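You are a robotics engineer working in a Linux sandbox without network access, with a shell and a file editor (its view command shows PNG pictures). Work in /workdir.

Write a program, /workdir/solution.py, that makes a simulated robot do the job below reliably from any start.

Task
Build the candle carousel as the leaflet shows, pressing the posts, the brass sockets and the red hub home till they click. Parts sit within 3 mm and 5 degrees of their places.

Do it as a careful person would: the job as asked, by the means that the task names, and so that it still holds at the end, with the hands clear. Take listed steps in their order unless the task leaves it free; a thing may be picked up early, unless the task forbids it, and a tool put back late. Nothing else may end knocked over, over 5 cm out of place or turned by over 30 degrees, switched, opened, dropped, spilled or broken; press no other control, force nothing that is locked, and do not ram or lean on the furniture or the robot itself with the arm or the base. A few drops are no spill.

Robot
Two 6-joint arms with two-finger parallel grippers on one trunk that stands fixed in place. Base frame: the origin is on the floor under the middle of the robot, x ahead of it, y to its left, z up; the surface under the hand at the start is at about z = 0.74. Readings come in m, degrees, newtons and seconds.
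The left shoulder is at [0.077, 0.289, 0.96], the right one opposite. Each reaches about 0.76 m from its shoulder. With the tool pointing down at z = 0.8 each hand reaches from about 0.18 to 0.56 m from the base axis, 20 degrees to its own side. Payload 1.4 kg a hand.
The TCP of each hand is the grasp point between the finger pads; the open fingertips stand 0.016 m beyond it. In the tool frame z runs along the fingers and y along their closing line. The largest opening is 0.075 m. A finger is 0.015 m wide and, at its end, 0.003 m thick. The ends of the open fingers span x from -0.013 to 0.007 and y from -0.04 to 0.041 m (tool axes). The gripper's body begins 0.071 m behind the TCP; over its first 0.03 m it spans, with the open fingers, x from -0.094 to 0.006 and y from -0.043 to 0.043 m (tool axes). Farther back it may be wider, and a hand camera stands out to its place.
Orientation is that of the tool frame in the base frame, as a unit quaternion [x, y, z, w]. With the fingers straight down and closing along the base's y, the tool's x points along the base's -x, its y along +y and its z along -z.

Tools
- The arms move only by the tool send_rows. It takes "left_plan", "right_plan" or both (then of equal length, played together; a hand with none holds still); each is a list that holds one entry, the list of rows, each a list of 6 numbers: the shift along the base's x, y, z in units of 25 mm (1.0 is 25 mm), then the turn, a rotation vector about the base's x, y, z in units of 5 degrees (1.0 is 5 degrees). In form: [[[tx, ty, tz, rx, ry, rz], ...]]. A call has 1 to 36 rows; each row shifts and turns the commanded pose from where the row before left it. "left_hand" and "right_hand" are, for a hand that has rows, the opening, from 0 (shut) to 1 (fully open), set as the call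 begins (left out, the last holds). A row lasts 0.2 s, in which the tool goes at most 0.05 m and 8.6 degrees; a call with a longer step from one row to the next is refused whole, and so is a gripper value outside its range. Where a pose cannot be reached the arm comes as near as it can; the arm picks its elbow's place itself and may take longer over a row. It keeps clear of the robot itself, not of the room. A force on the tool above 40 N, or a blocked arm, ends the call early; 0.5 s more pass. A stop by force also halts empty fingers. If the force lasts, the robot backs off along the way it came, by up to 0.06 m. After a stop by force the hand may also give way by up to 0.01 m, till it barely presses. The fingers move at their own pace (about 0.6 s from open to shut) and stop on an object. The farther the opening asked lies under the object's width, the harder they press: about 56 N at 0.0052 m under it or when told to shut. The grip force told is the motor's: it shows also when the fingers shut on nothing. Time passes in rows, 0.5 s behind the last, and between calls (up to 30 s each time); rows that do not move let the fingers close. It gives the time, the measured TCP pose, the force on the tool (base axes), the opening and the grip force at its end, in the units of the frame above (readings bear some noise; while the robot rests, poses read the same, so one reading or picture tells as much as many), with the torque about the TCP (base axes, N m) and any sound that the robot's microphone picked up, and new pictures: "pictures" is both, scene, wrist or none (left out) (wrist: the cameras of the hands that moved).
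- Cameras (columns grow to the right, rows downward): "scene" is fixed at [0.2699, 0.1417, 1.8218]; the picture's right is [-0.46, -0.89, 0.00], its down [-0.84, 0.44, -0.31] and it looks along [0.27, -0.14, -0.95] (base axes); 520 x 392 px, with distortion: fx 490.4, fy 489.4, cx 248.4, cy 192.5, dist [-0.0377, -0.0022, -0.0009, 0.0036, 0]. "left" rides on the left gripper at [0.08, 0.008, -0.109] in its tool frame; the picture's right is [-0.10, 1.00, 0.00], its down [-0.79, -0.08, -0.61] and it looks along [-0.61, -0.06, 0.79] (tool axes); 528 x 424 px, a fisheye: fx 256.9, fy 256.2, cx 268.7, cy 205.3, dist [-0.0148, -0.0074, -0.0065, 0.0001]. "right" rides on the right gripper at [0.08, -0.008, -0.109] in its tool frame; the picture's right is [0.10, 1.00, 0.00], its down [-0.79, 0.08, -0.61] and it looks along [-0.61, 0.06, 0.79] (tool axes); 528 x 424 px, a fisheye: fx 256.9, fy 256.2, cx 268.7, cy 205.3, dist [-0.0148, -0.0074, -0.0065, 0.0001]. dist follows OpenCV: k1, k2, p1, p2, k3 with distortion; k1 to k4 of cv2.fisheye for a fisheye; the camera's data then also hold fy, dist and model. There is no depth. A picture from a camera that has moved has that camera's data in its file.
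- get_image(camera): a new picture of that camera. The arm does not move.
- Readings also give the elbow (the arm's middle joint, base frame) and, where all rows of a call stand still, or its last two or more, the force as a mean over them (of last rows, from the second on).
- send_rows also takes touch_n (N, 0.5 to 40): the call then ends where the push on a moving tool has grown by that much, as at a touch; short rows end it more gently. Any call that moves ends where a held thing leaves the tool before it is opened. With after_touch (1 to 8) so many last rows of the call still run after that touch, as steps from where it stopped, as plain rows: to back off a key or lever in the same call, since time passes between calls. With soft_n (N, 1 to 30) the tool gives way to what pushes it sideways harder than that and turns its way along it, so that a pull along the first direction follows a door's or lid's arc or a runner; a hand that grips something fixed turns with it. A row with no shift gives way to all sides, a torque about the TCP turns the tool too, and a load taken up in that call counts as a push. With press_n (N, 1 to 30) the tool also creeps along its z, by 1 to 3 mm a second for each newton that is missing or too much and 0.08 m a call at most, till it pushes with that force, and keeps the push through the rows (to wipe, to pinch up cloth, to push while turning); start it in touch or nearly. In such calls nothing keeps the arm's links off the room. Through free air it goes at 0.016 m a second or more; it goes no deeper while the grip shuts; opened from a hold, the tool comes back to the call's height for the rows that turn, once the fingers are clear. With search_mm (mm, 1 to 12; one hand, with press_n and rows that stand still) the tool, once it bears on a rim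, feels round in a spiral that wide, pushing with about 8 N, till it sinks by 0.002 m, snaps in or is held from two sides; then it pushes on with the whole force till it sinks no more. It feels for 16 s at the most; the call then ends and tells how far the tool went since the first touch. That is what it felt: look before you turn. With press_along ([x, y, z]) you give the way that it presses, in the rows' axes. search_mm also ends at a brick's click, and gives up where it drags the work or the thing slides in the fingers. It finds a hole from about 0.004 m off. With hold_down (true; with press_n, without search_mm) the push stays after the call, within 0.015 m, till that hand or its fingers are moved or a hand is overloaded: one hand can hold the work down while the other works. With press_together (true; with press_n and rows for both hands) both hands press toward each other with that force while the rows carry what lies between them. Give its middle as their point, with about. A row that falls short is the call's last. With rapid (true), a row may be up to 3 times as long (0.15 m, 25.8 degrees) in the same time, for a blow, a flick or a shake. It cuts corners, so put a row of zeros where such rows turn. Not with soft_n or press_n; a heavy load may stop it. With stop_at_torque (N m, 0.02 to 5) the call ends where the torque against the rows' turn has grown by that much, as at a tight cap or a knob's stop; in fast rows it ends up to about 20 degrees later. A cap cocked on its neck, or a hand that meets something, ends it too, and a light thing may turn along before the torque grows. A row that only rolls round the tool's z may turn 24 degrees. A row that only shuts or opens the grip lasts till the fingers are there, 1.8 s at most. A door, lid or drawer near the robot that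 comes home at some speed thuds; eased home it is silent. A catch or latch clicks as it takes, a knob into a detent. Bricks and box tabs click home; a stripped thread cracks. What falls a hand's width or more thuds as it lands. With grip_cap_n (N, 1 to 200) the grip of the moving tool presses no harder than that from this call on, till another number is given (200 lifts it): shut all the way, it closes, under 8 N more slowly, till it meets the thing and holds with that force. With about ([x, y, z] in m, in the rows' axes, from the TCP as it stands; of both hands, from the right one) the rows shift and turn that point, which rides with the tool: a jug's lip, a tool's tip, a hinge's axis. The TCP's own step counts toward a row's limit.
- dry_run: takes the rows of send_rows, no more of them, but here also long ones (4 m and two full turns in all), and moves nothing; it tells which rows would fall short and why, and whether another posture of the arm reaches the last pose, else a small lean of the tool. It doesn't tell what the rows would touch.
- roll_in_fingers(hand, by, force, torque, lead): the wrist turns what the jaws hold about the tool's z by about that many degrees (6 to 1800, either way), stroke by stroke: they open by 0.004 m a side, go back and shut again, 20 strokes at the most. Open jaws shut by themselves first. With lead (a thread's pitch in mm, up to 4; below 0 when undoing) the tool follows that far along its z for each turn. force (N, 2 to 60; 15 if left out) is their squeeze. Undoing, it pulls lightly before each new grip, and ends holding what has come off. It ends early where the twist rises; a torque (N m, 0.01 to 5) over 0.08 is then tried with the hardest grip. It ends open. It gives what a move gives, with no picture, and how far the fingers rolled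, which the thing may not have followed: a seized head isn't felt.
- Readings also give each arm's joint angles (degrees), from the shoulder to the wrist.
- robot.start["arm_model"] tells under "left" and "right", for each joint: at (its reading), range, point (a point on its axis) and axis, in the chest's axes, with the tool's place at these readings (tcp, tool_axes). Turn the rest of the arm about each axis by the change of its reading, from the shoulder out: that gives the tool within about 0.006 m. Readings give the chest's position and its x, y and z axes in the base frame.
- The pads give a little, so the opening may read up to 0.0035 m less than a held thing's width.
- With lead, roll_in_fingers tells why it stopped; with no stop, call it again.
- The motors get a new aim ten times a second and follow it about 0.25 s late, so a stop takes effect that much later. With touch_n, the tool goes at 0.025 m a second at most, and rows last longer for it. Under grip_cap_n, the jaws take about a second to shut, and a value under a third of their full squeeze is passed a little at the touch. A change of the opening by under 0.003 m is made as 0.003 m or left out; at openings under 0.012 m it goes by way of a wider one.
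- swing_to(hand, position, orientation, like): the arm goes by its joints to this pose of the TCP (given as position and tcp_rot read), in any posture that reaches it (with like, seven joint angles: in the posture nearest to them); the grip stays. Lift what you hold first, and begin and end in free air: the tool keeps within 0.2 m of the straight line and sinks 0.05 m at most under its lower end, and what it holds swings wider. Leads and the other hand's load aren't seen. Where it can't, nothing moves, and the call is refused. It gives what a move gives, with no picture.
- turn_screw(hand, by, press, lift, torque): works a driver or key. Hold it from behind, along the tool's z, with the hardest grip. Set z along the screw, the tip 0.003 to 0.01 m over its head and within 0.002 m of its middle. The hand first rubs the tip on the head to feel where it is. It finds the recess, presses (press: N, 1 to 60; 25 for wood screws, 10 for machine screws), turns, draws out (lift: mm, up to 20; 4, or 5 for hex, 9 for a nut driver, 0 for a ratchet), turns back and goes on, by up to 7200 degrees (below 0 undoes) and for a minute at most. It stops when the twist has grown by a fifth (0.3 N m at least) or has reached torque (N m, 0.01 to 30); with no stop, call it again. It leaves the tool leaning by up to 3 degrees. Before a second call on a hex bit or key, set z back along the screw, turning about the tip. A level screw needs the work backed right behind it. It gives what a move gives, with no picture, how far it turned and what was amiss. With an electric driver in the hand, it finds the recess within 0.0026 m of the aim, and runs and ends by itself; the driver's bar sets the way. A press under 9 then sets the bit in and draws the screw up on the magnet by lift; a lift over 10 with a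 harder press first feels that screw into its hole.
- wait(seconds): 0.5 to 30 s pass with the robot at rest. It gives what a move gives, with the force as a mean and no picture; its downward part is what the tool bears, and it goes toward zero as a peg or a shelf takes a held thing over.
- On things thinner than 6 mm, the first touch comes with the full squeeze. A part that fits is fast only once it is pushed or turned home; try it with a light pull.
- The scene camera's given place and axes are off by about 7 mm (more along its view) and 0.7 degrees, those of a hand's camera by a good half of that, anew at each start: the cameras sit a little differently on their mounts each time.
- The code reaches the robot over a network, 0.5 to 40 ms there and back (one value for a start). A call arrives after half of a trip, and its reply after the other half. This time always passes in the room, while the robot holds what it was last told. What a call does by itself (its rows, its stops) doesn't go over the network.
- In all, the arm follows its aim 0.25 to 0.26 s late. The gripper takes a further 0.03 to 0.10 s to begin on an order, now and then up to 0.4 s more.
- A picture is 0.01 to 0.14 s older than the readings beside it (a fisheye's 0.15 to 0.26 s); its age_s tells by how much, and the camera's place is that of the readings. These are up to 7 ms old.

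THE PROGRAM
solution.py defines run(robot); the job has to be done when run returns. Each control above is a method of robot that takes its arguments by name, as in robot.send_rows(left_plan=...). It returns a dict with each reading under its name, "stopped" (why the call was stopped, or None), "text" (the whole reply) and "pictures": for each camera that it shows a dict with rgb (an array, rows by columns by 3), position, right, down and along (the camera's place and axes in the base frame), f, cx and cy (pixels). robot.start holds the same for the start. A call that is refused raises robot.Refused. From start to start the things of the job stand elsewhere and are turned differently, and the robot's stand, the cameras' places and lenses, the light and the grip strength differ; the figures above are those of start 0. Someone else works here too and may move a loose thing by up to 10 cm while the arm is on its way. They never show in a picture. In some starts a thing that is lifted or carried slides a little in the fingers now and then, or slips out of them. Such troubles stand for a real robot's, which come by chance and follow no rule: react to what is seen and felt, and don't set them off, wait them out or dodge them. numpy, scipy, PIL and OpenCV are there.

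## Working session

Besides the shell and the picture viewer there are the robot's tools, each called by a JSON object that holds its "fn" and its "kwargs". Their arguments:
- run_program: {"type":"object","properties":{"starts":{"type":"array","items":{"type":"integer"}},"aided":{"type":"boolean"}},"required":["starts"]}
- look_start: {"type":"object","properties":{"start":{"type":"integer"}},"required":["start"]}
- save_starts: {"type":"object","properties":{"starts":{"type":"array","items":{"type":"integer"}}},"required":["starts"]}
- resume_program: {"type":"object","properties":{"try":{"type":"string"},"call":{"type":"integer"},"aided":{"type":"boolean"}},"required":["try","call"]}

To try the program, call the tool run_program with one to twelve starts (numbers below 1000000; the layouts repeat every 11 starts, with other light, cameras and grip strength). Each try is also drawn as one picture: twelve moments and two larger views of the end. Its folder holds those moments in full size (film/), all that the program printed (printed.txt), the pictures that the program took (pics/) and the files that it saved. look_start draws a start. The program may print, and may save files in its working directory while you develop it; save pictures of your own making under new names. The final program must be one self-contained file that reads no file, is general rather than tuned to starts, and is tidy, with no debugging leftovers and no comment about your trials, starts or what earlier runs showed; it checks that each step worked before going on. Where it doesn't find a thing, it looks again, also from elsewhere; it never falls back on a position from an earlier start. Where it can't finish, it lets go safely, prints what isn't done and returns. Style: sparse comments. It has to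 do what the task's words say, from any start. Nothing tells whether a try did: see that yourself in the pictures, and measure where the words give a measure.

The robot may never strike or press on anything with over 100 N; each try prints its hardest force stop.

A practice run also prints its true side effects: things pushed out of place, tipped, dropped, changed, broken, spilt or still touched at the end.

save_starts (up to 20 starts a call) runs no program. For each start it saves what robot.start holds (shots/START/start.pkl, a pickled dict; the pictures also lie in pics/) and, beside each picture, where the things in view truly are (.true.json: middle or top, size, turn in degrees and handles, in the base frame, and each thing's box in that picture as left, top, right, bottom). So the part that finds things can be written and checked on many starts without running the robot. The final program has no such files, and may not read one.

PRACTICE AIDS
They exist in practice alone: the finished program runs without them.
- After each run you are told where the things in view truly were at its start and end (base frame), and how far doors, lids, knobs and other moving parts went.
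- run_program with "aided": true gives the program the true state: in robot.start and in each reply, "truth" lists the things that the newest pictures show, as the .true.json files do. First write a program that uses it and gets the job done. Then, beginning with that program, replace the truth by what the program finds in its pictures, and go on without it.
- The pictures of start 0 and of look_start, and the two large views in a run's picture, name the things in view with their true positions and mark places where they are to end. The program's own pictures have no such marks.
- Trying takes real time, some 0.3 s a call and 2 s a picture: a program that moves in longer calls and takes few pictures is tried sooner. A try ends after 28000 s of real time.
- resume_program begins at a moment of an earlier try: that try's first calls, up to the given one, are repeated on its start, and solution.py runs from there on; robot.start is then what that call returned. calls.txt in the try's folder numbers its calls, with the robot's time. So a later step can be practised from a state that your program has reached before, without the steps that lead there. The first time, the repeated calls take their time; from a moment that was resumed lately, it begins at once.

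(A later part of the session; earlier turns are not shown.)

```bash
cd /workdir; wc -l src/*.py; cat src/10_geom.py src/20_parts.py src/30_world.py
```

```text
   218 src/10_geom.py
    64 src/20_parts.py
   230 src/30_world.py
   318 src/40_see.py
   363 src/50_arm.py
   294 src/60_bench.py
   417 src/70_job.py
   310 src/80_run.py
  2214 total
"""Builds the candle carousel.

A Kalman filter holds the arms' errors, the cameras' mounts and the pose of every part; it is
updated by matching the parts' outlines to the pictures. One arm works while the other watches.
"""
import re
from contextlib import contextmanager, suppress
from itertools import product

import cv2
import numpy as np
from scipy.sparse.csgraph import dijkstra
from scipy.spatial import ConvexHull
from scipy.spatial.transform import Rotation

MM = 0.001
DEG = np.pi / 180
TABLE = 0.74
UP = np.array([0.0, 0.0, 1.0])
RANDOM = np.random.default_rng(0)
norm = np.linalg.norm


# ---------------------------------------------------------------- poses

def pose(position=(0, 0, 0), turn=(0, 0, 0)):
    T = np.zeros(np.shape(turn)[:-1] + (4, 4))
    T[..., :3, :3] = Rotation.from_rotvec(turn).as_matrix()
    T[..., :3, 3], T[..., 3, 3] = position, 1
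    return T


def place(x=0.0, y=0.0, z=0.0, yaw=0.0):
    """A pose from millimetres and degrees."""
    return pose(np.array([x, y, z]) * MM, UP * yaw * DEG)


def inverse(T):
    return np.linalg.inv(T)


def apply(T, points):
    return points @ np.swapaxes(T[..., :3, :3], -1, -2) + (T[..., None, :3, 3] if T.ndim > 2 else T[:3, 3])


def shifted(T, shift):
    T = T.copy()
    T[..., :3, 3] += shift
    return T


def turn_between(A, B):
    """The rotation vector, in base axes, that takes pose A to pose B."""
    return Rotation.from_matrix(B[..., :3, :3] @ np.swapaxes(A[..., :3, :3], -1, -2)).as_rotvec()


def adjoint(T):
    R = T[:3, :3]
    return np.block([[R, np.cross(T[:3, 3], R.T).T], [np.zeros((3, 3)), R]])


def unit(v):
    return v / (norm(v, axis=-1, keepdims=True) + 1e-12)


def heading(v):
    return np.arctan2(v[1], v[0])


def wrap(angle, period=2 * np.pi):
    return (angle + period / 2) % period - period / 2


def ramp(x, low, high):
    return np.clip((x - low) / (high - low), 0, 1)


def spread(mm_xy, mm_z, deg_tilt, deg_yaw):
    return np.array([mm_xy * MM, mm_xy * MM, mm_z * MM, deg_tilt * DEG, deg_tilt * DEG, deg_yaw * DEG])


# ---------------------------------------------------------------- solids

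class Solid:
    """Mesh edges (ends and the two face normals) for outlines, and balls for clearance."""
    hides = True

    def finish(self, colour, edges, balls):
        self.colour = colour
        self.a, self.b, self.n0, self.n1 = (np.array(e, float) for e in zip(*edges))
        self.balls = np.array(balls, float).reshape(-1, 4)
        ends = np.vstack([self.a, self.b])
        self.low, self.high = ends.min(0), ends.max(0)
        self.middle, self.size = (self.low + self.high) / 2, norm(self.high - self.low) / 2

    def outline(self, eye):
        view = eye - self.a
        return ((view * self.n0).sum(1) > 0) != ((view * self.n1).sum(1) > 0)


class Lathe(Solid):
    """A body of revolution about z; the profile lists (radius, height) in mm from the bottom up."""

    def __init__(self, colour, profile, at=(0, 0)):
        profile = np.array(profile, float) * MM
        self.at = np.array([*at, 0.0]) * MM
        self.r, self.z = profile[:, 0], profile[:, 1] + 1e-7 * np.arange(len(profile))
        self.radius = self.r.max()
        sides = int(np.clip(self.radius / MM * 1.5, 24, 120))
        step = 2 * np.pi / sides
        closed = np.vstack([[0, profile[0, 1] - 1e-9], profile, [0, profile[-1, 1] + 1e-9]])
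        along = unit(np.diff(closed, axis=0))
        normals = np.c_[along[:, 1], -along[:, 0]]

        def swept(rz, angle):
            return np.array([rz[0] * np.cos(angle), rz[0] * np.sin(angle), rz[1]])

        edges = []
        for t in np.arange(sides) * step:
            for i, p in enumerate(profile):
                before, after = normals[i], normals[i + 1]
                if p[0] > 0 and before[0] * after[1] > before[1] * after[0]:
                    edges.append((swept(p, t) + self.at, swept(p, t + step) + self.at,
                                  swept(before, t + step / 2), swept(after, t + step / 2)))
                if i + 1 < len(profile):
                    edges.append((swept(p, t) + self.at, swept(profile[i + 1], t) + self.at,
                                  swept(after, t - step / 2), swept(after, t + step / 2)))
        if self.radius < 15 * MM:
            heights = np.linspace(self.z[0], self.z[-1], int((self.z[-1] - self.z[0]) / (5 * MM)) + 2)
            balls = [[*self.at[:2], z, min(np.interp(z, self.z, self.r), z - self.z[0], self.z[-1] - z)]
                     for z in heights]
        else:
            angles = np.arange(0, 2 * np.pi, 8 * MM / self.radius)
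            balls = [[*(swept((self.radius, self.z[-1]), t) + self.at), 0] for t in angles]
        self.finish(colour, edges, balls)

    def distance(self, points):
        p = points - self.at
        side = np.hypot(p[..., 0], p[..., 1]) - self.radius
        end = np.maximum(self.z[0] - p[..., 2], p[..., 2] - self.z[-1])
        return np.hypot(np.maximum(side, 0), np.maximum(end, 0)) + np.minimum(np.maximum(side, end), 0)

    def hit(self, eye, rays, margin):
        """How far along each ray the solid begins."""
        with np.errstate(divide='ignore', invalid='ignore'):
            t0, t1 = (self.low - margin - eye) / rays, (self.high + margin - eye) / rays
        near, far = np.maximum(np.minimum(t0, t1).max(1), 0), np.maximum(t0, t1).min(1)
        depth = np.full(len(rays), np.inf)
        k = np.flatnonzero(near < far)
        t = near[k, None] + (far - near)[k, None] * np.linspace(0.002, 0.998, 24)
        p = eye - self.at + rays[k, None] * t[..., None]
        inside = np.hypot(p[..., 0], p[..., 1]) < np.interp(p[..., 2], self.z, self.r) + margin
        depth[k] = np.where(inside, t, np.inf).min(1)
        return depth


class Block(Solid):
    """The convex hull of corners given in mm."""

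    def __init__(self, colour, corners):
        hull = ConvexHull(np.array(corners, float) * MM)
        self.planes = np.unique(hull.equations.round(7), axis=0)
        edges, balls = [], []
        for i, face in enumerate(hull.simplices):
            for k, j in enumerate(hull.neighbors[i]):
                n0, n1 = hull.equations[i, :3], hull.equations[j, :3]
                if j > i and n0 @ n1 < 0.99999:
                    a, b = hull.points[np.delete(face, k)]
                    edges.append((a, b, n0, n1))
                    balls += list(np.linspace(a, b, int(norm(b - a) / (9 * MM)) + 2))
        balls = np.array(balls)
        balls = balls[np.unique(np.round(balls / (4 * MM)), axis=0, return_index=True)[1]]
        self.finish(colour, edges, np.c_[balls, np.zeros(len(balls))])

    def distance(self, points):
        faces = (points @ self.planes[:, :3].T + self.planes[:, 3]).max(-1)
        box = norm(np.maximum(np.maximum(self.low - points, points - self.high), 0), axis=-1)
        return np.where(faces > 0, np.maximum(faces, box), faces)

    def hit(self, eye, rays, margin):
        rate = rays @ self.planes[:, :3].T + 1e-12
        t = (margin - self.planes[:, :3] @ eye - self.planes[:, 3]) / rate
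        near, far = np.where(rate < 0, t, 0).max(1), np.where(rate > 0, t, np.inf).min(1)
        return np.where(near < far, near, np.inf)


class Hole(Solid):
    """The dark mouth of a hole in a level face."""
    hides = False

    def __init__(self, at, radius, sides=20):
        angles = at[3] * DEG + (np.arange(sides + 1) + 0.5) * 2 * np.pi / sides
        out = np.c_[np.cos(angles), np.sin(angles), 0 * angles]
        rim = (np.array(at[:3]) + out * radius / np.cos(np.pi / sides)) * MM
        out = (out[1:] + out[:-1]) * 1e-3
        self.finish('hole', list(zip(rim[:-1], rim[1:], out + UP, out - UP)), [])

    def outline(self, eye):
        return unit(eye - self.a)[:, 2] > 0.2


def box(colour, xs, ys, zs, corner=0.0, bevel=0.0):
    """A box with its upright edges rounded by `corner` and its level edges cut by `bevel`."""
    angles = np.array([0, 30, 60, 90]) * DEG if corner else [0]
    levels = {(zs[0], bevel), (zs[0] + bevel, 0), (zs[1] - bevel, 0), (zs[1], bevel)}
    return Block(colour, [(x + sx * ((corner - cut) * np.cos(t) - corner), y + sy * ((corner - cut) * np.sin(t) - corner), z)
                          for x, sx in zip(xs, (-1, 1)) for y, sy in zip(ys, (-1, 1))
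                          for z, cut in sorted(levels) for t in angles])


def disc(colour, radius, height, bevel):
    return Lathe(colour, [(radius - bevel, 0), (radius, bevel), (radius, height - bevel), (radius - bevel, height)])


def polar(radius, angle, z):
    return radius * np.cos(angle * DEG), radius * np.sin(angle * DEG), z, angle


# ---------------------------------------------------------------- the kit, in mm

BASE_TOP = 22
POST_HOLES = [(0, 78, BASE_TOP, 0), (0, -78, BASE_TOP, 0)]
SOCKET_HOLES = [polar(90, a, BASE_TOP + 0.4) for a in (0, 125, -125)]
TREE_HOLES = [polar(37.1, a, 10.4) for a in (0, 120, 240)]
VANE_HOLES = [polar(19, a, 24) for a in range(0, 360, 60)]
TRAY_PLACES = {'post': [(26, y, 20) for y in (50, 100)], 'candle': [(26, y, 6.4) for y in (0, -50, -100)],
               'tree': [(-26, y, 20) for y in (125, 75, 25)], 'socket': [(-26, y, 20) for y in (-25, -75, -125)]}
RACK_PLACES = [(0, 45 * (i - 2.5), 26.2) for i in range(6)]


def vane_solids():
    c, s = np.cos(35 * DEG), np.sin(35 * DEG)
    blade = [(x, side * w * c - t * s, 6 + side * w * s + t * c)
             for x, w in ((36, 9), (87, 21.7), (96.5, 18.7), (101.5, 8)) for side in (-1, 1) for t in (-1.4, 1.4)]
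    return [box('wood', (-4.2, 42.2), (-5, 5), (0, 12)), Block('wood', blade), box('wood', (-4, 4), (-4, 4), (-17, 0))]


def kit_shapes():
    """Each part's origin lies on its axis, where it comes to rest on the part beneath it."""
    return {
        'base': [disc('wood', 112, BASE_TOP, 0.5), Lathe('brass', [(8.8, BASE_TOP), (8.8, 25.8)]),
                 *[Hole(h, 5.25) for h in POST_HOLES], *[Hole(h, 4.1) for h in SOCKET_HOLES]],
        'pin': [Lathe(None, [(2.5, 0), (2.5, 20), (0.8, 24)])],
        'tray': [box('wood', (-46, 46), (-145, 145), (0, 20), 4.5, 0.6)],
        'rack': [box('wood', (-48.5, 9.5), (-135, 135), (0, 26), 4.5, 0.8)],
        'post': [Lathe('wood', [(3.6, -13.3), (4.85, -11.8), (4.85, 0)]),
                 Lathe('wood', [(9.3, 0), (9.3, 12), (7.3, 15.2), (9.5, 22), (7.45, 30.3), (7.45, 121), (8.2, 122.6),
                                (8.2, 130.8)]),
                 Lathe('wood', [(3.85, 130.8), (3.85, 143.3), (2, 147)])],
        'turntable': [Lathe('rim', [(51.5, 0), (52, 0.5), (52, 6)]), Lathe('white', [(52, 10), (52, 10.4)]),
                      Lathe('wood', [(9.8, 10.4), (9.8, 30.2), (6.9, 34.2)]),
                      Lathe('wood', [(3.5, 34.2), (3.5, 166.5), (1.4, 169.6)]), *[Hole(h, 4.4) for h in TREE_HOLES]],
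        'tree': [Lathe('wood', [(2.9, -7.5), (4, -6.3), (4, 0), (6.35, 0), (6.35, 6.3)]),
                 Lathe('green', [(11.7, 6.3), (11.7, 15.1), (7.5, 20.9), (9.2, 22.7), (9.2, 30), (5.5, 36),
                                 (6.8, 37.7), (6.8, 42.1), (0.3, 54.5)])],
        'bar': [box('red', (-13, 13), (-94.5, 94.5), (0, 12), 6, 1), Hole((0, 0, 12, 0), 5),
                *[Hole((0, y, 12, 0), 4.4) for y in (-78, 78)]],
        'socket': [Lathe('brass', [(2.8, -10.6), (3.75, -9.3), (3.75, 0)]),
                   Lathe('brass', [(13.5, 0), (13.5, 3.8), (10.25, 3.8), (10.25, 19.3)])],
        'candle': [Lathe('red', [(6.9, 0), (6.9, 61.1), (2, 68.4)]), Lathe(None, [(0.7, 68), (0.7, 71)])],
        'hub': [disc('red', 29, 24, 0.8), *[Hole(h, 4.4, 4) for h in VANE_HOLES]],
        'vane': vane_solids(),
    }


# Slices of a finger: z, x of its far edge, y of its inner and outer face.
FINGER = [(16, -8, 0, 3), (-3, -20, 0, 6.5), (-25, -37, 1, 12), (-42, -54, 2, 17), (-62, -94, 3, 24), (-71, -94, 3, 24)]


def finger_solids(side):
    return [Block(None, [(x, side * y, z) for z, far, *ys in FINGER[i:j] for x in (far, 7) for y in ys])
            for i, j in ((0, 2), (1, 4), (3, 6))]


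def hand_solids(camera):
    x, y, z = camera / MM
    return [box(None, (-94, 6), (-43, 43), (-101, -71)), Lathe(None, [(32, -190), (32, -101)], (-44, 0)),
            Block(None, [(x + a, y + b, z + c) for a, c in ((-11, -8), (11, 8), (25, -10), (3, -26)) for b in (-13, 13)]),
            Block(None, [(a, b + y * (a > 0), c + d) for a, c in ((-14, -135), (x + 8, z - 10))
                         for b in (-8, 8) for d in (-8, 8)])]


# ---------------------------------------------------------------- what is known

class World:
    """The filter's state: small corrections to nominal poses and joint readings."""

    def __init__(self):
        self.x, self.P = np.zeros(0), np.zeros((0, 0))
        self.bodies, self.focus = [], np.zeros(3)

    def add(self, sd):
        first = len(self.x)
        self.x = np.r_[self.x, np.zeros(len(sd))]
        self.P = np.pad(self.P, (0, len(sd)))
        k = np.arange(first, len(self.x))
        self.P[k, k] = np.square(sd)
        return k

    def save(self):
        return self.x.copy(), self.P.copy(), [(b, b.parent, b.nominal, b.known) for b in self.bodies]

    def restore(self, saved):
        self.x, self.P = saved[0].copy(), saved[1].copy()
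        for body, *state in saved[2]:
            body.parent, body.nominal, body.known = state


class Body:
    """A rigid thing, posed relative to its parent."""

    def __init__(self, world, kind, solids=(), parent=None, nominal=np.eye(4), sd=None):
        self.world, self.kind, self.solids, self.parent, self.nominal = world, kind, solids, parent, nominal
        self.k = None if sd is None else world.add(sd)
        self.known = True
        world.bodies.append(self)

    def local(self):
        if self.k is None:
            return self.nominal
        x = self.world.x[self.k]
        return self.nominal @ pose(x[:3], x[3:])

    def pose(self):
        return self.local() if self.parent is None else self.parent.pose() @ self.local()

    def jacobian(self):
        """The twist, about the base origin, for a change of the state."""
        J = np.zeros((6, len(self.world.x))) if self.parent is None else self.parent.jacobian()
        if self.k is not None:
            J[:, self.k] += adjoint(self.pose())
        return J

    def put(self, parent, nominal, sd, about=None):
        """Starts afresh at this pose."""
        self.parent, self.nominal, self.known = parent, nominal, True
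        self.world.x[self.k] = 0
        self.world.P[self.k] = self.world.P[:, self.k] = 0
        self.loosen(sd, about)

    def loosen(self, sd, about=None):
        """Adds doubt, given in base axes or in the frame `about` on the body."""
        T = self.pose()
        A = adjoint(inverse(T) @ pose(T[:3, 3]) if about is None else about) * sd
        self.world.P[np.ix_(self.k, self.k)] += A @ A.T

    def corners(self):
        return np.vstack([np.vstack([s.a, s.b]) for s in self.solids])

    def rides_on(self, other):
        return self is other or self.parent is not None and self.parent.rides_on(other)

    def group(self):
        return [b for b in self.world.bodies if b.rides_on(self) and b.solids]

    def present(self):
        return self.known and (self.parent is None or self.parent.present())


class Chain:
    """An arm's kinematics; every method also takes a stack of postures."""
    JOINTS = [0, 1, 3, 4, 5, 6]

    def __init__(self, model, chest):
        self.at = np.array(model['at'])[self.JOINTS] * DEG
        self.low, self.high = np.array(model['range'])[self.JOINTS].T * DEG
        self.points = np.array(model['point'])[self.JOINTS] + chest
        self.axes = unit(np.array(model['axis'])[self.JOINTS])
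        self.tool = pose(np.array(model['tcp']) + chest, Rotation.from_matrix(np.transpose(model['tool_axes'])).as_rotvec())
        self.twists = np.zeros((6, 4, 4))
        self.twists[:, :3, :3] = np.cross(np.eye(3), self.axes[:, None])
        self.twists[:, :3, 3] = np.cross(self.points, self.axes)

    def forward(self, q):
        """The tool's pose, and a point on and the direction of each joint's axis."""
        angle = (q - self.at)[..., None, None]
        T = np.eye(4) + np.sin(angle) * self.twists + (1 - np.cos(angle)) * (self.twists @ self.twists)
        for j in range(1, 6):
            T[..., j, :, :] = T[..., j - 1, :, :] @ T[..., j, :, :]
        R = T[..., :3, :3]
        points = (R @ self.points[..., None])[..., 0] + T[..., :3, 3]
        return T[..., 5, :, :] @ self.tool, points, (R @ self.axes[..., None])[..., 0]

    def jacobian(self, q, point=None):
        T, points, axes = self.forward(q)
        point = T[..., None, :3, 3] if point is None else point
        return np.swapaxes(np.concatenate([np.cross(axes, point - points), axes], -1), -1, -2)

    def solve(self, target, q, rounds=25):
        q = np.array(np.broadcast_to(q, target.shape[:-2] + (6,)))
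        for _ in range(rounds):
            T, J = self.forward(q)[0], self.jacobian(q)
            error = np.concatenate([target[..., :3, 3] - T[..., :3, 3], turn_between(T, target)], -1)
            if np.abs(error).max() < 1e-6:
                break
            Jt = np.swapaxes(J, -1, -2)
            step = np.linalg.solve(Jt @ J + 1e-5 * np.eye(6), Jt @ error[..., None])[..., 0]
            q = np.clip(q + step / np.maximum(np.abs(step).max(-1, keepdims=True) / 0.4, 1), self.low, self.high)
        return q, np.abs(error).max(-1) < 1e-4

    def weight(self, q):
        """A rough gravity torque at each joint."""
        T, points, axes = self.forward(q)
        hand = T[..., :3, 3] + T[..., :3, :3] @ [-0.04, 0, -0.1]
        middles = np.concatenate([(points[..., 1:5, :] + points[..., 2:, :]) / 2, hand[..., None, :]], -2)
        carried = np.triu(np.ones((6, 6)))[:, 1:] * [1.4, 1.0, 0.45, 0.35, 0.8]
        moment = carried @ middles - carried.sum(1)[:, None] * points
        return (axes * np.cross(moment, -9.81 * UP)).sum(-1)


class Hand(Body):
    """Where an arm's hand truly is: the joint readings plus offsets, sag and backlash."""
    SAG = np.array([0, 0.05, 0.05, 0.25, 0.5, 0]) * DEG
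    LASH = np.array([0.1, 0, 0, 0.02, 0.06, 0.05]) * DEG
    SCATTER = np.array([0.14, 0.07, 0.06, 0.09, 0.13, 0.12]) * DEG
    MEMORY = np.array([0.3, 3, 3, 3, 1.5, 1.5]) * DEG

    def __init__(self, world, side, start):
        self.side = side
        self.chain = Chain(start['arm_model'][side], np.array(start['chest position']))
        self.offsets = world.add(np.array([1.2, 0.8, 0.8, 2, 2, 2]) * DEG)
        self.sags = world.add(np.array([0, 0.04, 0.05, 0.15, 0.3, 0.2]) * DEG)
        self.scatter = world.add(self.SCATTER)
        self.q, self.play = self.joints(start), np.zeros(6)
        self.cached = None, None
        mount = inverse(self.chain.forward(self.q)[0]) @ camera_pose(start['pictures'][side])
        super().__init__(world, 'hand', hand_solids(mount[:3, 3]))
        self.camera = Body(world, 'camera', (), self, mount, spread(3, 3, 0.4, 0.4))
        self.fingers = [Body(world, 'finger', finger_solids(s), self) for s in (-1, 1)]
        self.read(start)

    def joints(self, reply):
        """The joint readings, refined by the finer reading of the tool's position."""
        q = np.array(reply[self.side + '_joint angles'])[Chain.JOINTS] * DEG
        J = self.chain.jacobian(q)[:3]
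        error = np.array(reply[self.side + '_position']) - self.chain.forward(q)[0][:3, 3]
        return q + J.T @ np.linalg.solve(J @ J.T + 0.004 * np.eye(3), error)

    def read(self, reply):
        q = self.joints(reply)
        change = q - self.q
        self.q, self.play = q, np.clip(self.play + change, -self.LASH, self.LASH)
        keep = np.exp(-(np.abs(change) + 0.05 * np.abs(change).max()) / self.MEMORY)
        world, k = self.world, self.scatter
        world.x[k] *= keep
        world.P[k] *= keep[:, None]
        world.P[:, k] *= keep
        world.P[k, k] += (1 - keep ** 2) * self.SCATTER ** 2
        self.width = reply[self.side + '_width']
        for finger, s in zip(self.fingers, (-1, 1)):
            finger.nominal = pose((0, s * self.width / 2, 0))

    def error(self, q):
        """True minus read joint angles in posture q, apart from backlash and scatter."""
        x = self.world.x
        return x[self.offsets] + (self.SAG + x[self.sags]) * self.chain.weight(q)

    def true_joints(self):
        return self.q + self.error(self.q) + self.world.x[self.scatter] - self.play

    def local(self):
        key = self.q.tobytes() + self.world.x[self.offsets[0]:self.scatter[-1] + 1].tobytes()
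        if key != self.cached[0]:
            q = self.true_joints()
            self.cached = key, (self.chain.forward(q)[0], self.chain.jacobian(q, np.zeros(3)), self.chain.weight(self.q))
        return self.cached[1][0]

    def jacobian(self):
        self.local()
        _, twists, weight = self.cached[1]
        J = np.zeros((6, len(self.world.x)))
        J[:, self.offsets] = J[:, self.scatter] = twists
        J[:, self.sags] = twists * weight
        return J

    def links(self, q):
        """Balls around the arm from the wrist up to the shoulder."""
        p = self.chain.forward(q)[1]
        balls = [(p[..., 4, :], 0.038), ((p[..., 4, :] + p[..., 3, :]) / 2, 0.04)]
        balls += [(p[..., j, :] + (p[..., j - 1, :] - p[..., j, :]) * t, 0.05) for j in (3, 2) for t in np.arange(5) / 5]
        return np.stack([b for b, _ in balls], -2), np.array([r for _, r in balls])


@contextmanager
def left_out(*bodies):
    """Reckons as if these bodies were not there."""
    known = [body.known for body in bodies]
    for body in bodies:
        body.known = False
    try:
        yield
    finally:
        for body, was in zip(bodies, known):
            body.known = was


@contextmanager
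def supposed(body, parent, nominal):
    """Reckons as if a body stood there."""
    saved = body.world.save()
    body.put(parent, nominal, np.zeros(6))
    try:
        yield
    finally:
        body.world.restore(saved)


def camera_pose(picture):
    axes = np.c_[picture['right'], picture['down'], picture['along']]
    return pose(picture['position'], Rotation.from_matrix(axes).as_rotvec())
```

```bash
cd /workdir; cat src/40_see.py
```

```text
# ---------------------------------------------------------------- seeing

def lookup(image, uv):
    flat = np.ascontiguousarray(uv.reshape(-1, uv.shape[-2], 2), np.float32)
    found = cv2.remap(image, flat, None, cv2.INTER_LINEAR, borderMode=cv2.BORDER_REPLICATE)
    return found.reshape(uv.shape[:-1] + image.shape[2:])


class Shot:
    """A picture, its colour maps, and the matching of known shapes against it."""

    def __init__(self, camera, picture):
        self.camera, self.world, self.lens = camera, camera.world, picture
        self.height, self.width = picture['rgb'].shape[:2]
        rgb = cv2.GaussianBlur(picture['rgb'].astype(np.float32), (0, 0), 0.6)
        if not hasattr(camera, 'balance'):
            camera.balance = self.white_balance(rgb)
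        rgb *= camera.balance
        logs = np.log(rgb + 15)
        grey = rgb.mean(2)
        bleached = 1 + 1.5 * ramp(grey, 170, 235)
        a, b = (logs[..., 0] - logs[..., 1]) * bleached, (logs[..., 1] - logs[..., 2]) * bleached
        closed = cv2.morphologyEx(rgb[..., 0], cv2.MORPH_CLOSE, np.ones((25, 25), np.uint8))
        self.maps = {
            'wood': ramp(a + b, 0.06, 0.25) * ramp(b - 0.45 * a, -0.06, 0.03) * ramp(a, -0.08, -0.01) * ramp(grey, 15, 40),
            'brass': ramp(a + b, 0.35, 0.8) * ramp(b - 0.6 * a, -0.05, 0.1),
            'red': ramp(a - 1.6 * np.maximum(b, 0), 0.04, 0.22),
            'green': ramp(-a, 0.1, 0.25) * ramp(b, -0.05, 0.05),
            'white': ramp(rgb.min(2), 90, 150) * ramp(np.abs(a + b) / bleached, 0.35, 0.2),
            'hole': ramp(1 - rgb[..., 0] / (closed + 1), 0.12, 0.5),
        }
        for name in ('wood', 'brass'):
            self.maps[name] = np.maximum(self.maps[name], 0.7 * ramp(picture['rgb'].min(2).astype(np.float32), 215, 240))
        self.maps['rim'] = self.maps['wood']
        self.dark = ramp(rgb.max(2), 45, 20)
        self.tones = np.dstack([grey, 1.2 * (rgb[..., 0] - rgb[..., 1]), 1.2 * (rgb[..., 1] - rgb[..., 2])])

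    def white_balance(self, rgb):
        """Gains that give the bare table top its usual bluish grey."""
        x, y = np.meshgrid(np.linspace(0.25, 0.6, 40), np.linspace(-0.5, 0.35, 80))
        uv, seen = self.project(np.c_[x.ravel(), y.ravel(), np.full(x.size, TABLE)])
        colours = lookup(rgb, uv)[seen]
        colours = colours[(np.ptp(colours, axis=1) < 0.4 * colours.max(1)) & (abs(colours.mean(1) - 100) < 45)]
        if len(colours) < 100:
            return np.ones(3, np.float32)
        gains = np.array([0.93, 1, 1.08]) / np.median(colours / colours[:, 1:2], axis=0)
        return np.clip(gains ** 0.8, 0.85, 1.18).astype(np.float32)

    def project(self, points, T=None):
        """Pixels of base-frame points, and which of them fall within the picture."""
        return project(self.lens, apply(inverse(self.camera.pose() if T is None else T), points))

    def outline(self, bodies, spacing=3.0):
        """Samples along the visible outlines: where each lies and how it moves with the state."""
        T = self.camera.pose()
        eye, rows = T[:3, 3], []
        for index, body in enumerate(bodies):
            B = body.pose()
            local_eye = apply(inverse(B), eye)
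            for solid in body.solids:
                k = solid.outline(local_eye)
                if solid.colour is None or not k.any():
                    continue
                a, b, out = apply(B, solid.a[k]), apply(B, solid.b[k]), (solid.n0[k] + solid.n1[k]) @ B[:3, :3].T
                lengths = norm(unit(a - eye) - unit(b - eye), axis=1) * self.lens['f']
                step = np.clip(lengths.sum() / 120, spacing * (0.6 if solid.colour == 'hole' else 1), 3 * spacing)
                lengths /= np.where(norm((a + b) / 2 - self.world.focus, axis=1) < 0.016, 0.4 * spacing, step)
                ends = np.cumsum(lengths)
                at = np.arange(0.5, ends[-1])
                e = np.searchsorted(ends, at)
                points = b[e] + (a[e] - b[e]) * ((ends[e] - at) / lengths[e])[:, None]
                across = unit(np.cross(b[e] - a[e], points - eye))
                across *= np.sign((across * out[e]).sum(1))[:, None]
                rows.append((points, across, unit(b[e] - a[e]), np.full(len(at), index), np.full(len(at), solid.colour)))
        if not rows:
            return None
        points, across, along, owner, colour = (np.concatenate(r) for r in zip(*rows))
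        uv, seen = self.project(points, T)
        hidden, behind = trace(self.world, self.camera, eye, points + across * 0.7 * MM)
        k = seen & ~hidden
        if k.sum() < 6:
            return None
        points, across, along, owner, colour, uv = points[k], across[k], along[k], owner[k], colour[k], uv[k]
        rate = np.stack([self.project(points + d, T)[0] - uv for d in np.eye(3) * 1e-5], -1) / 1e-5
        tangent = unit((rate @ along[..., None])[..., 0])
        normal = tangent[:, ::-1] * [1, -1]
        normal *= np.sign((normal * (rate @ across[..., None])[..., 0]).sum(1))[:, None]
        per_twist = np.concatenate([rate, np.cross(points[:, None], rate)], -1)
        camera = self.camera.jacobian()
        J = np.zeros((len(uv), 2, len(self.world.x)))
        for index, body in enumerate(bodies):
            J[owner == index] = per_twist[owner == index] @ (body.jacobian() - camera)
        return dict(points=points, uv=uv, normal=normal, J=J, owner=owner, colour=colour, plain=behind[k] == colour)

    def colour_at(self, colour, uv):
        """For each sample (the last axis but one of uv), how well its own colour shows there."""
        found = np.zeros(uv.shape[:-1], np.float32)
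        for name in np.unique(colour):
            found[..., colour == name] = lookup(self.maps[name], uv[..., colour == name, :])
        return found

    def search(self, o, L):
        """Tries many states that the filter deems possible; gives the one whose outlines fit the colours best."""
        k = np.flatnonzero(~o['plain'])
        k = k[::len(k) // 250 + 1]
        if len(k) < 6:
            return np.zeros(L.shape[1])
        moves = (o['J'][k] @ L).reshape(2 * len(k), -1)
        squares, V = np.linalg.eigh(moves.T @ moves / len(k))
        n = min(int((squares > 0.6).sum()), 9)
        if n == 0:
            return np.zeros(L.shape[1])
        V, reach = V[:, -n:].T, np.sqrt(squares[-1])
        moves = V @ moves.T
        uv, normal, colour = o['uv'][k], o['normal'][k], o['colour'][k]
        mean, shape = np.zeros(n), np.eye(n) * 1.4
        for count, gap in ((1500, 0.5), (500, 0.3), (400, 0.15), (300, 0.1), (300, 0.0)):
            y = mean + RANDOM.standard_normal((count, n)) @ shape.T * RANDOM.uniform(0.3, 1.2, (count, 1))
            at = uv + (y @ moves).reshape(count, -1, 2)
            gap = np.clip(gap * reach, 1.2, 6)
            inside = self.colour_at(colour, at - normal * min(gap, 2.5))
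            outside = self.colour_at(colour, at + normal * gap)
            score = (inside * (1.2 - outside)).mean(1) * 40 - 0.5 * (y ** 2).sum(1)
            best = y[np.argsort(-score)[:20]]
            mean = best[:5].mean(0)
            shape = np.linalg.cholesky((best - mean).T @ (best - mean) / 12 + 0.1 * shape @ shape.T)
        return best[0] @ V

    def edges(self, o):
        """Candidate edges along each sample's normal: their offsets in pixels and their merits."""
        s = np.arange(-8, 8.1, 0.5)
        line = o['uv'] + o['normal'] * s[:, None, None]
        tangent = o['normal'][:, ::-1] * [0.7, -0.7]
        tones = (lookup(self.tones, line + tangent) + lookup(self.tones, line - tangent)) / 2
        own = self.colour_at(o['colour'], line)
        step = norm(tones[2:] - tones[:-2], axis=2)
        low, middle, high = step[3:-5], step[4:-4], step[5:-3]
        offsets = s[5:-5, None] + 0.25 * (high - low) / np.maximum(2 * middle - low - high, 1e-6)
        inside, outside = np.maximum(own[1:-9], own[2:-8]), np.minimum(own[9:-1], own[10:])
        inside = np.maximum(inside, 0.5 * lookup(self.dark, line[1:-9]))
        strength = ramp(middle / (tones[5:-5, :, 0] + 40), 0.015, 0.12)
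        merit = strength * (0.1 + 0.9 * inside) * np.where(o['plain'], 0.4, 1 - 0.75 * outside)
        darker = tones[3:-7, :, 0] < tones[7:-3, :, 0]
        merit *= (middle >= low) & (middle > high) & (darker | (o['colour'] != 'hole'))
        return np.where(merit > 0, offsets, 0), merit

    def match(self, bodies):
        """Fits the bodies' outlines and updates the filter. Gives (share found, samples) for each body."""
        world = self.world
        prior = world.x.copy()
        values, vectors = np.linalg.eigh(world.P)
        L = vectors[:, values > 1e-14] * np.sqrt(values[values > 1e-14])
        o = self.outline(bodies)
        if o is None:
            return [(0.0, 0)] * len(bodies)
        y = self.search(o, L)
        for widths in ((2.0, 1.5, 1.2), (1.2, 0.9, 0.8, 0.8)):
            world.x = prior + L @ y
            o = self.outline(bodies)
            if o is None:
                world.x = prior
                return [(0.0, 0)] * len(bodies)
            offsets, merit = self.edges(o)
            H = (o['normal'][:, None] @ o['J'])[:, 0] @ L
            # Blur and shading swell and shift each outline by a fraction of a pixel.
            swell = 0.4 * (o['colour'][:, None] == np.unique(o['colour']))
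            owners = o['owner'][:, None] == np.arange(len(bodies))
            H = np.hstack([H, swell, 0.2 * owners * o['normal'][:, :1], 0.2 * owners * o['normal'][:, 1:]])
            z = start = np.r_[y, np.zeros(H.shape[1] - len(y))]
            for width in widths:
                near = merit * np.exp(-0.5 * ((offsets - H @ (z - start)) / width) ** 2)
                weight = near.sum(0) / (near.sum(0) + 0.08)
                seen = (near * offsets).sum(0) / (near.sum(0) + 1e-12)
                A = np.eye(len(z)) + H.T @ (H * weight[:, None])
                z = np.linalg.solve(A, H.T @ (weight * (seen + H @ start)))
            y = z[:L.shape[1]]
        world.x = prior + L @ y
        world.P = L @ np.linalg.inv(A)[:len(y), :len(y)] @ L.T
        self.surprise = norm(y)
        inner = o['uv'] - o['normal'] * np.array([1.5, 3])[:, None, None]
        good = weight * (0.3 + 0.7 * ramp(self.colour_at(o['colour'], inner).max(0), 0.1, 0.5))
        shaded = lookup(self.dark, inner).min(0) * (o['colour'] != 'hole')
        counts = (np.where(o['plain'], 0.3, 1) * (1 - 0.9 * shaded))[:, None] * owners
        self.last = o, weight, seen, H @ (z - start)
        return list(zip(good @ counts / (counts.sum(0) + 1e-9), counts.sum(0)))

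    def candidates(self, body, resting, region, yaws):
        """Likely poses of a body that rests on a level face, by the footprints of its colours."""
        cell, half = 3 * MM, 60
        x, y = np.meshgrid(np.arange(region[0] - 0.16, region[1] + 0.16, cell),
                           np.arange(region[2] - 0.16, region[3] + 0.16, cell))
        layers = {}
        for part in body.group():
            T = resting @ inverse(body.pose()) @ part.pose()
            for solid in part.solids:
                if solid.colour not in (None, 'hole'):
                    corners = apply(T, np.vstack([solid.a, solid.b]))
                    hull = cv2.convexHull((corners[:, :2] / cell * 16).astype(np.int32))
                    colour = solid.colour.replace('rim', 'wood' if T[2, 2] < 0.9 else 'white')
                    footprint, heights = layers.setdefault(colour, (np.zeros((2 * half + 1,) * 2, np.uint8), []))
                    cv2.fillConvexPoly(footprint, hull + 16 * half, 1, shift=4)
                    heights.append((corners[:, 2].mean(), cv2.contourArea(hull) + 1))
        scores, total = np.zeros((len(yaws),) + x.shape, np.float32), 0
        with left_out(body):
            floor = ground(self.world, np.c_[x.ravel(), y.ravel(), np.zeros(x.size)])
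            for colour, (footprint, heights) in layers.items():
                heights, areas = np.transpose(heights)
                shown = self.evidence(colour, (floor + UP * (heights @ areas / areas.sum())).reshape(x.shape + (3,)))
                away = cv2.distanceTransform(1 - footprint, cv2.DIST_L2, 3)
                ring = (away > 2) & (away < 7)
                kernel = (footprint / footprint.sum() - ring / ring.sum()).astype(np.float32)
                share = footprint.sum() ** 0.3
                total += share
                for i, yaw in enumerate(yaws):
                    turned = cv2.warpAffine(kernel, cv2.getRotationMatrix2D((half, half), -yaw, 1), kernel.shape)
                    scores[i] += share * cv2.filter2D(shown, -1, turned, borderType=cv2.BORDER_CONSTANT)
        best = scores.max(0) * ((x > region[0]) & (x < region[1]) & (y > region[2]) & (y < region[3]))
        found = []
        for _ in range(3):
            i, j = np.unravel_index(best.argmax(), best.shape)
            here = scores[:, max(i - 1, 0):i + 2, max(j - 1, 0):j + 2].max((1, 2)) / total * (best[i, j] > 0)
            while here.max() > max(0.7 * best[i, j] / total, 0.1):
                yaw = yaws[here.argmax()] * DEG
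                found.append((here.max(), pose(floor[i * x.shape[1] + j], UP * yaw) @ resting))
                here[np.abs(wrap(np.array(yaws) * DEG - yaw)) < 40 * DEG] = 0
            best[np.hypot(x - x[i, j], y - y[i, j]) < 0.025] = 0
        return found

    def evidence(self, colour, grid):
        """How much the picture speaks for an unknown thing of this colour at each point of a grid."""
        uv, seen = self.project(grid)
        hidden, behind = (a.reshape(seen.shape) for a in
                          trace(self.world, self.camera, self.camera.pose()[:3, 3], grid.reshape(-1, 3)))
        tones = np.clip(lookup(self.tones, uv) + [0, 60, 60], 0, 255).astype(np.uint8)
        usual = cv2.medianBlur(tones, 21).astype(np.float32)
        odd = ramp(norm(tones - usual, axis=2) / (usual[..., 0] + 40), 0.04, 0.22)
        shown = lookup(self.maps[colour], uv)
        alike = (behind == colour) | (behind == 'wood') & (colour == 'brass')
        return (np.where(alike, odd * (0.5 + 0.5 * shown) - 0.25, shown - 0.4) * (seen & ~hidden)).astype(np.float32)

    def best_turn(self, body, period):
        """The turn about a body's axis that best explains its holes and riders, and its score."""
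        spots = np.array([(0, 0, 0), (2, 0, 0), (-2, 0, 0), (0, 2, 0), (0, -2, 0)]) * MM
        to_body, marks, colours = inverse(body.pose()), [], []
        riders = [b for b in body.group() if b.parent is body and b.known]
        for part, solid in [(body, s) for s in body.solids if s.colour == 'hole'] + [(b, b.solids[1]) for b in riders if b.kind in ('tree', 'vane')]:
            middle = apply(to_body @ part.pose(), solid.middle)
            if part is not body or all(norm(b.local()[:2, 3] - middle[:2]) > 5 * MM for b in riders):
                marks += list(middle + spots)
                colours += [solid.colour] * len(spots)
        turns = np.arange(-period // 2, period // 2)
        points = np.concatenate([apply(body.pose() @ place(yaw=t), np.array(marks)) for t in turns])
        uv, seen = self.project(points)
        seen &= ~trace(self.world, self.camera, self.camera.pose()[:3, 3], points, robot_only=True)[0]
        shown = self.colour_at(np.array(colours), uv.reshape(len(turns), -1, 2))
        scores = np.where(seen.reshape(shown.shape), shown, 0.15).mean(1)
        best = (scores - 0.0004 * np.abs(turns)).argmax()
        return turns[best], scores[best]


def project(lens, points):
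    x, y, z = np.moveaxis(points, -1, 0)
    k = lens['dist']
    if lens['model'] == 'fisheye':
        radius = np.hypot(x, y) + 1e-12
        angle = np.arctan2(radius, z)
        t = np.minimum(angle, 1.3) ** 2
        scale = angle * (1 + t * (k[0] + t * (k[1] + t * (k[2] + t * k[3])))) / radius
        u, v, seen = x * scale, y * scale, angle < 1.02
    else:
        x, y = x / np.maximum(z, 0.01), y / np.maximum(z, 0.01)
        t = np.minimum(x * x + y * y, 1)
        scale = 1 + t * (k[0] + t * (k[1] + t * k[4]))
        u, v = x * scale + 2 * k[2] * x * y + k[3] * (t + 2 * x * x), y * scale + k[2] * (t + 2 * y * y) + 2 * k[3] * x * y
        seen = z > 0
    u, v = u * lens['f'] + lens['cx'], v * lens['fy'] + lens['cy']
    height, width = lens['rgb'].shape[:2]
    return np.stack([u, v], -1), seen & (u > 4) & (v > 4) & (u < width - 5) & (v < height - 5)


def ground(world, points):
    """The points under these on the table top, or on the flat things that stand on it."""
    points = points * [1, 1, 0] + UP * TABLE
    for body in world.bodies:
        if body.kind in ('tray', 'rack', 'base', 'turntable') and body.present() and body.pose()[2, 2] > 0.99:
            T, solid = body.pose(), body.solids[body.kind == 'turntable']
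            top = apply(T, UP * solid.high[2])[2]
            over = solid.distance(apply(inverse(T), points) * [1, 1, 0] + UP * solid.middle[2]) < 0
            points[over, 2] = np.maximum(points[over, 2], top)
    return points


def trace(world, camera, eye, points, robot_only=False):
    """Which points are hidden from the eye, and the colour that lies behind each."""
    distances = norm(points - eye, axis=1)
    rays = (points - eye) / distances[:, None]
    first, behind = np.full(len(points), np.inf), np.full(len(points), '', 'U8')
    for body in world.bodies:
        robot = body.kind in ('hand', 'finger')
        if not body.solids or not body.present() or robot_only and not robot:
            continue
        T = body.pose()
        local_eye, local_rays = (eye - T[:3, 3]) @ T[:3, :3], rays @ T[:3, :3]
        for solid in body.solids[:2] if body is camera.parent else body.solids:
            to_middle = solid.middle - local_eye
            k = np.flatnonzero(np.maximum(local_rays @ to_middle, 0) ** 2 > to_middle @ to_middle - (solid.size + 3 * MM) ** 2 - 1e-9)
            if solid.hides and len(k):
                depth = solid.hit(local_eye, local_rays[k], 1.5 * MM if robot else 0)
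                nearer = depth < first[k]
                first[k[nearer]], behind[k[nearer]] = depth[nearer], solid.colour or ''
        if body.kind == 'hand' and body is not camera.parent:
            middles, radii = body.links(body.true_joints())
            along = rays @ (middles - eye).T
            inside = (along > 0) & (norm(middles - eye, axis=1) ** 2 - along ** 2 < radii ** 2)
            first = np.minimum(first, np.where(inside, along, np.inf).min(1))
    return first < distances - 2.5 * MM, behind
```

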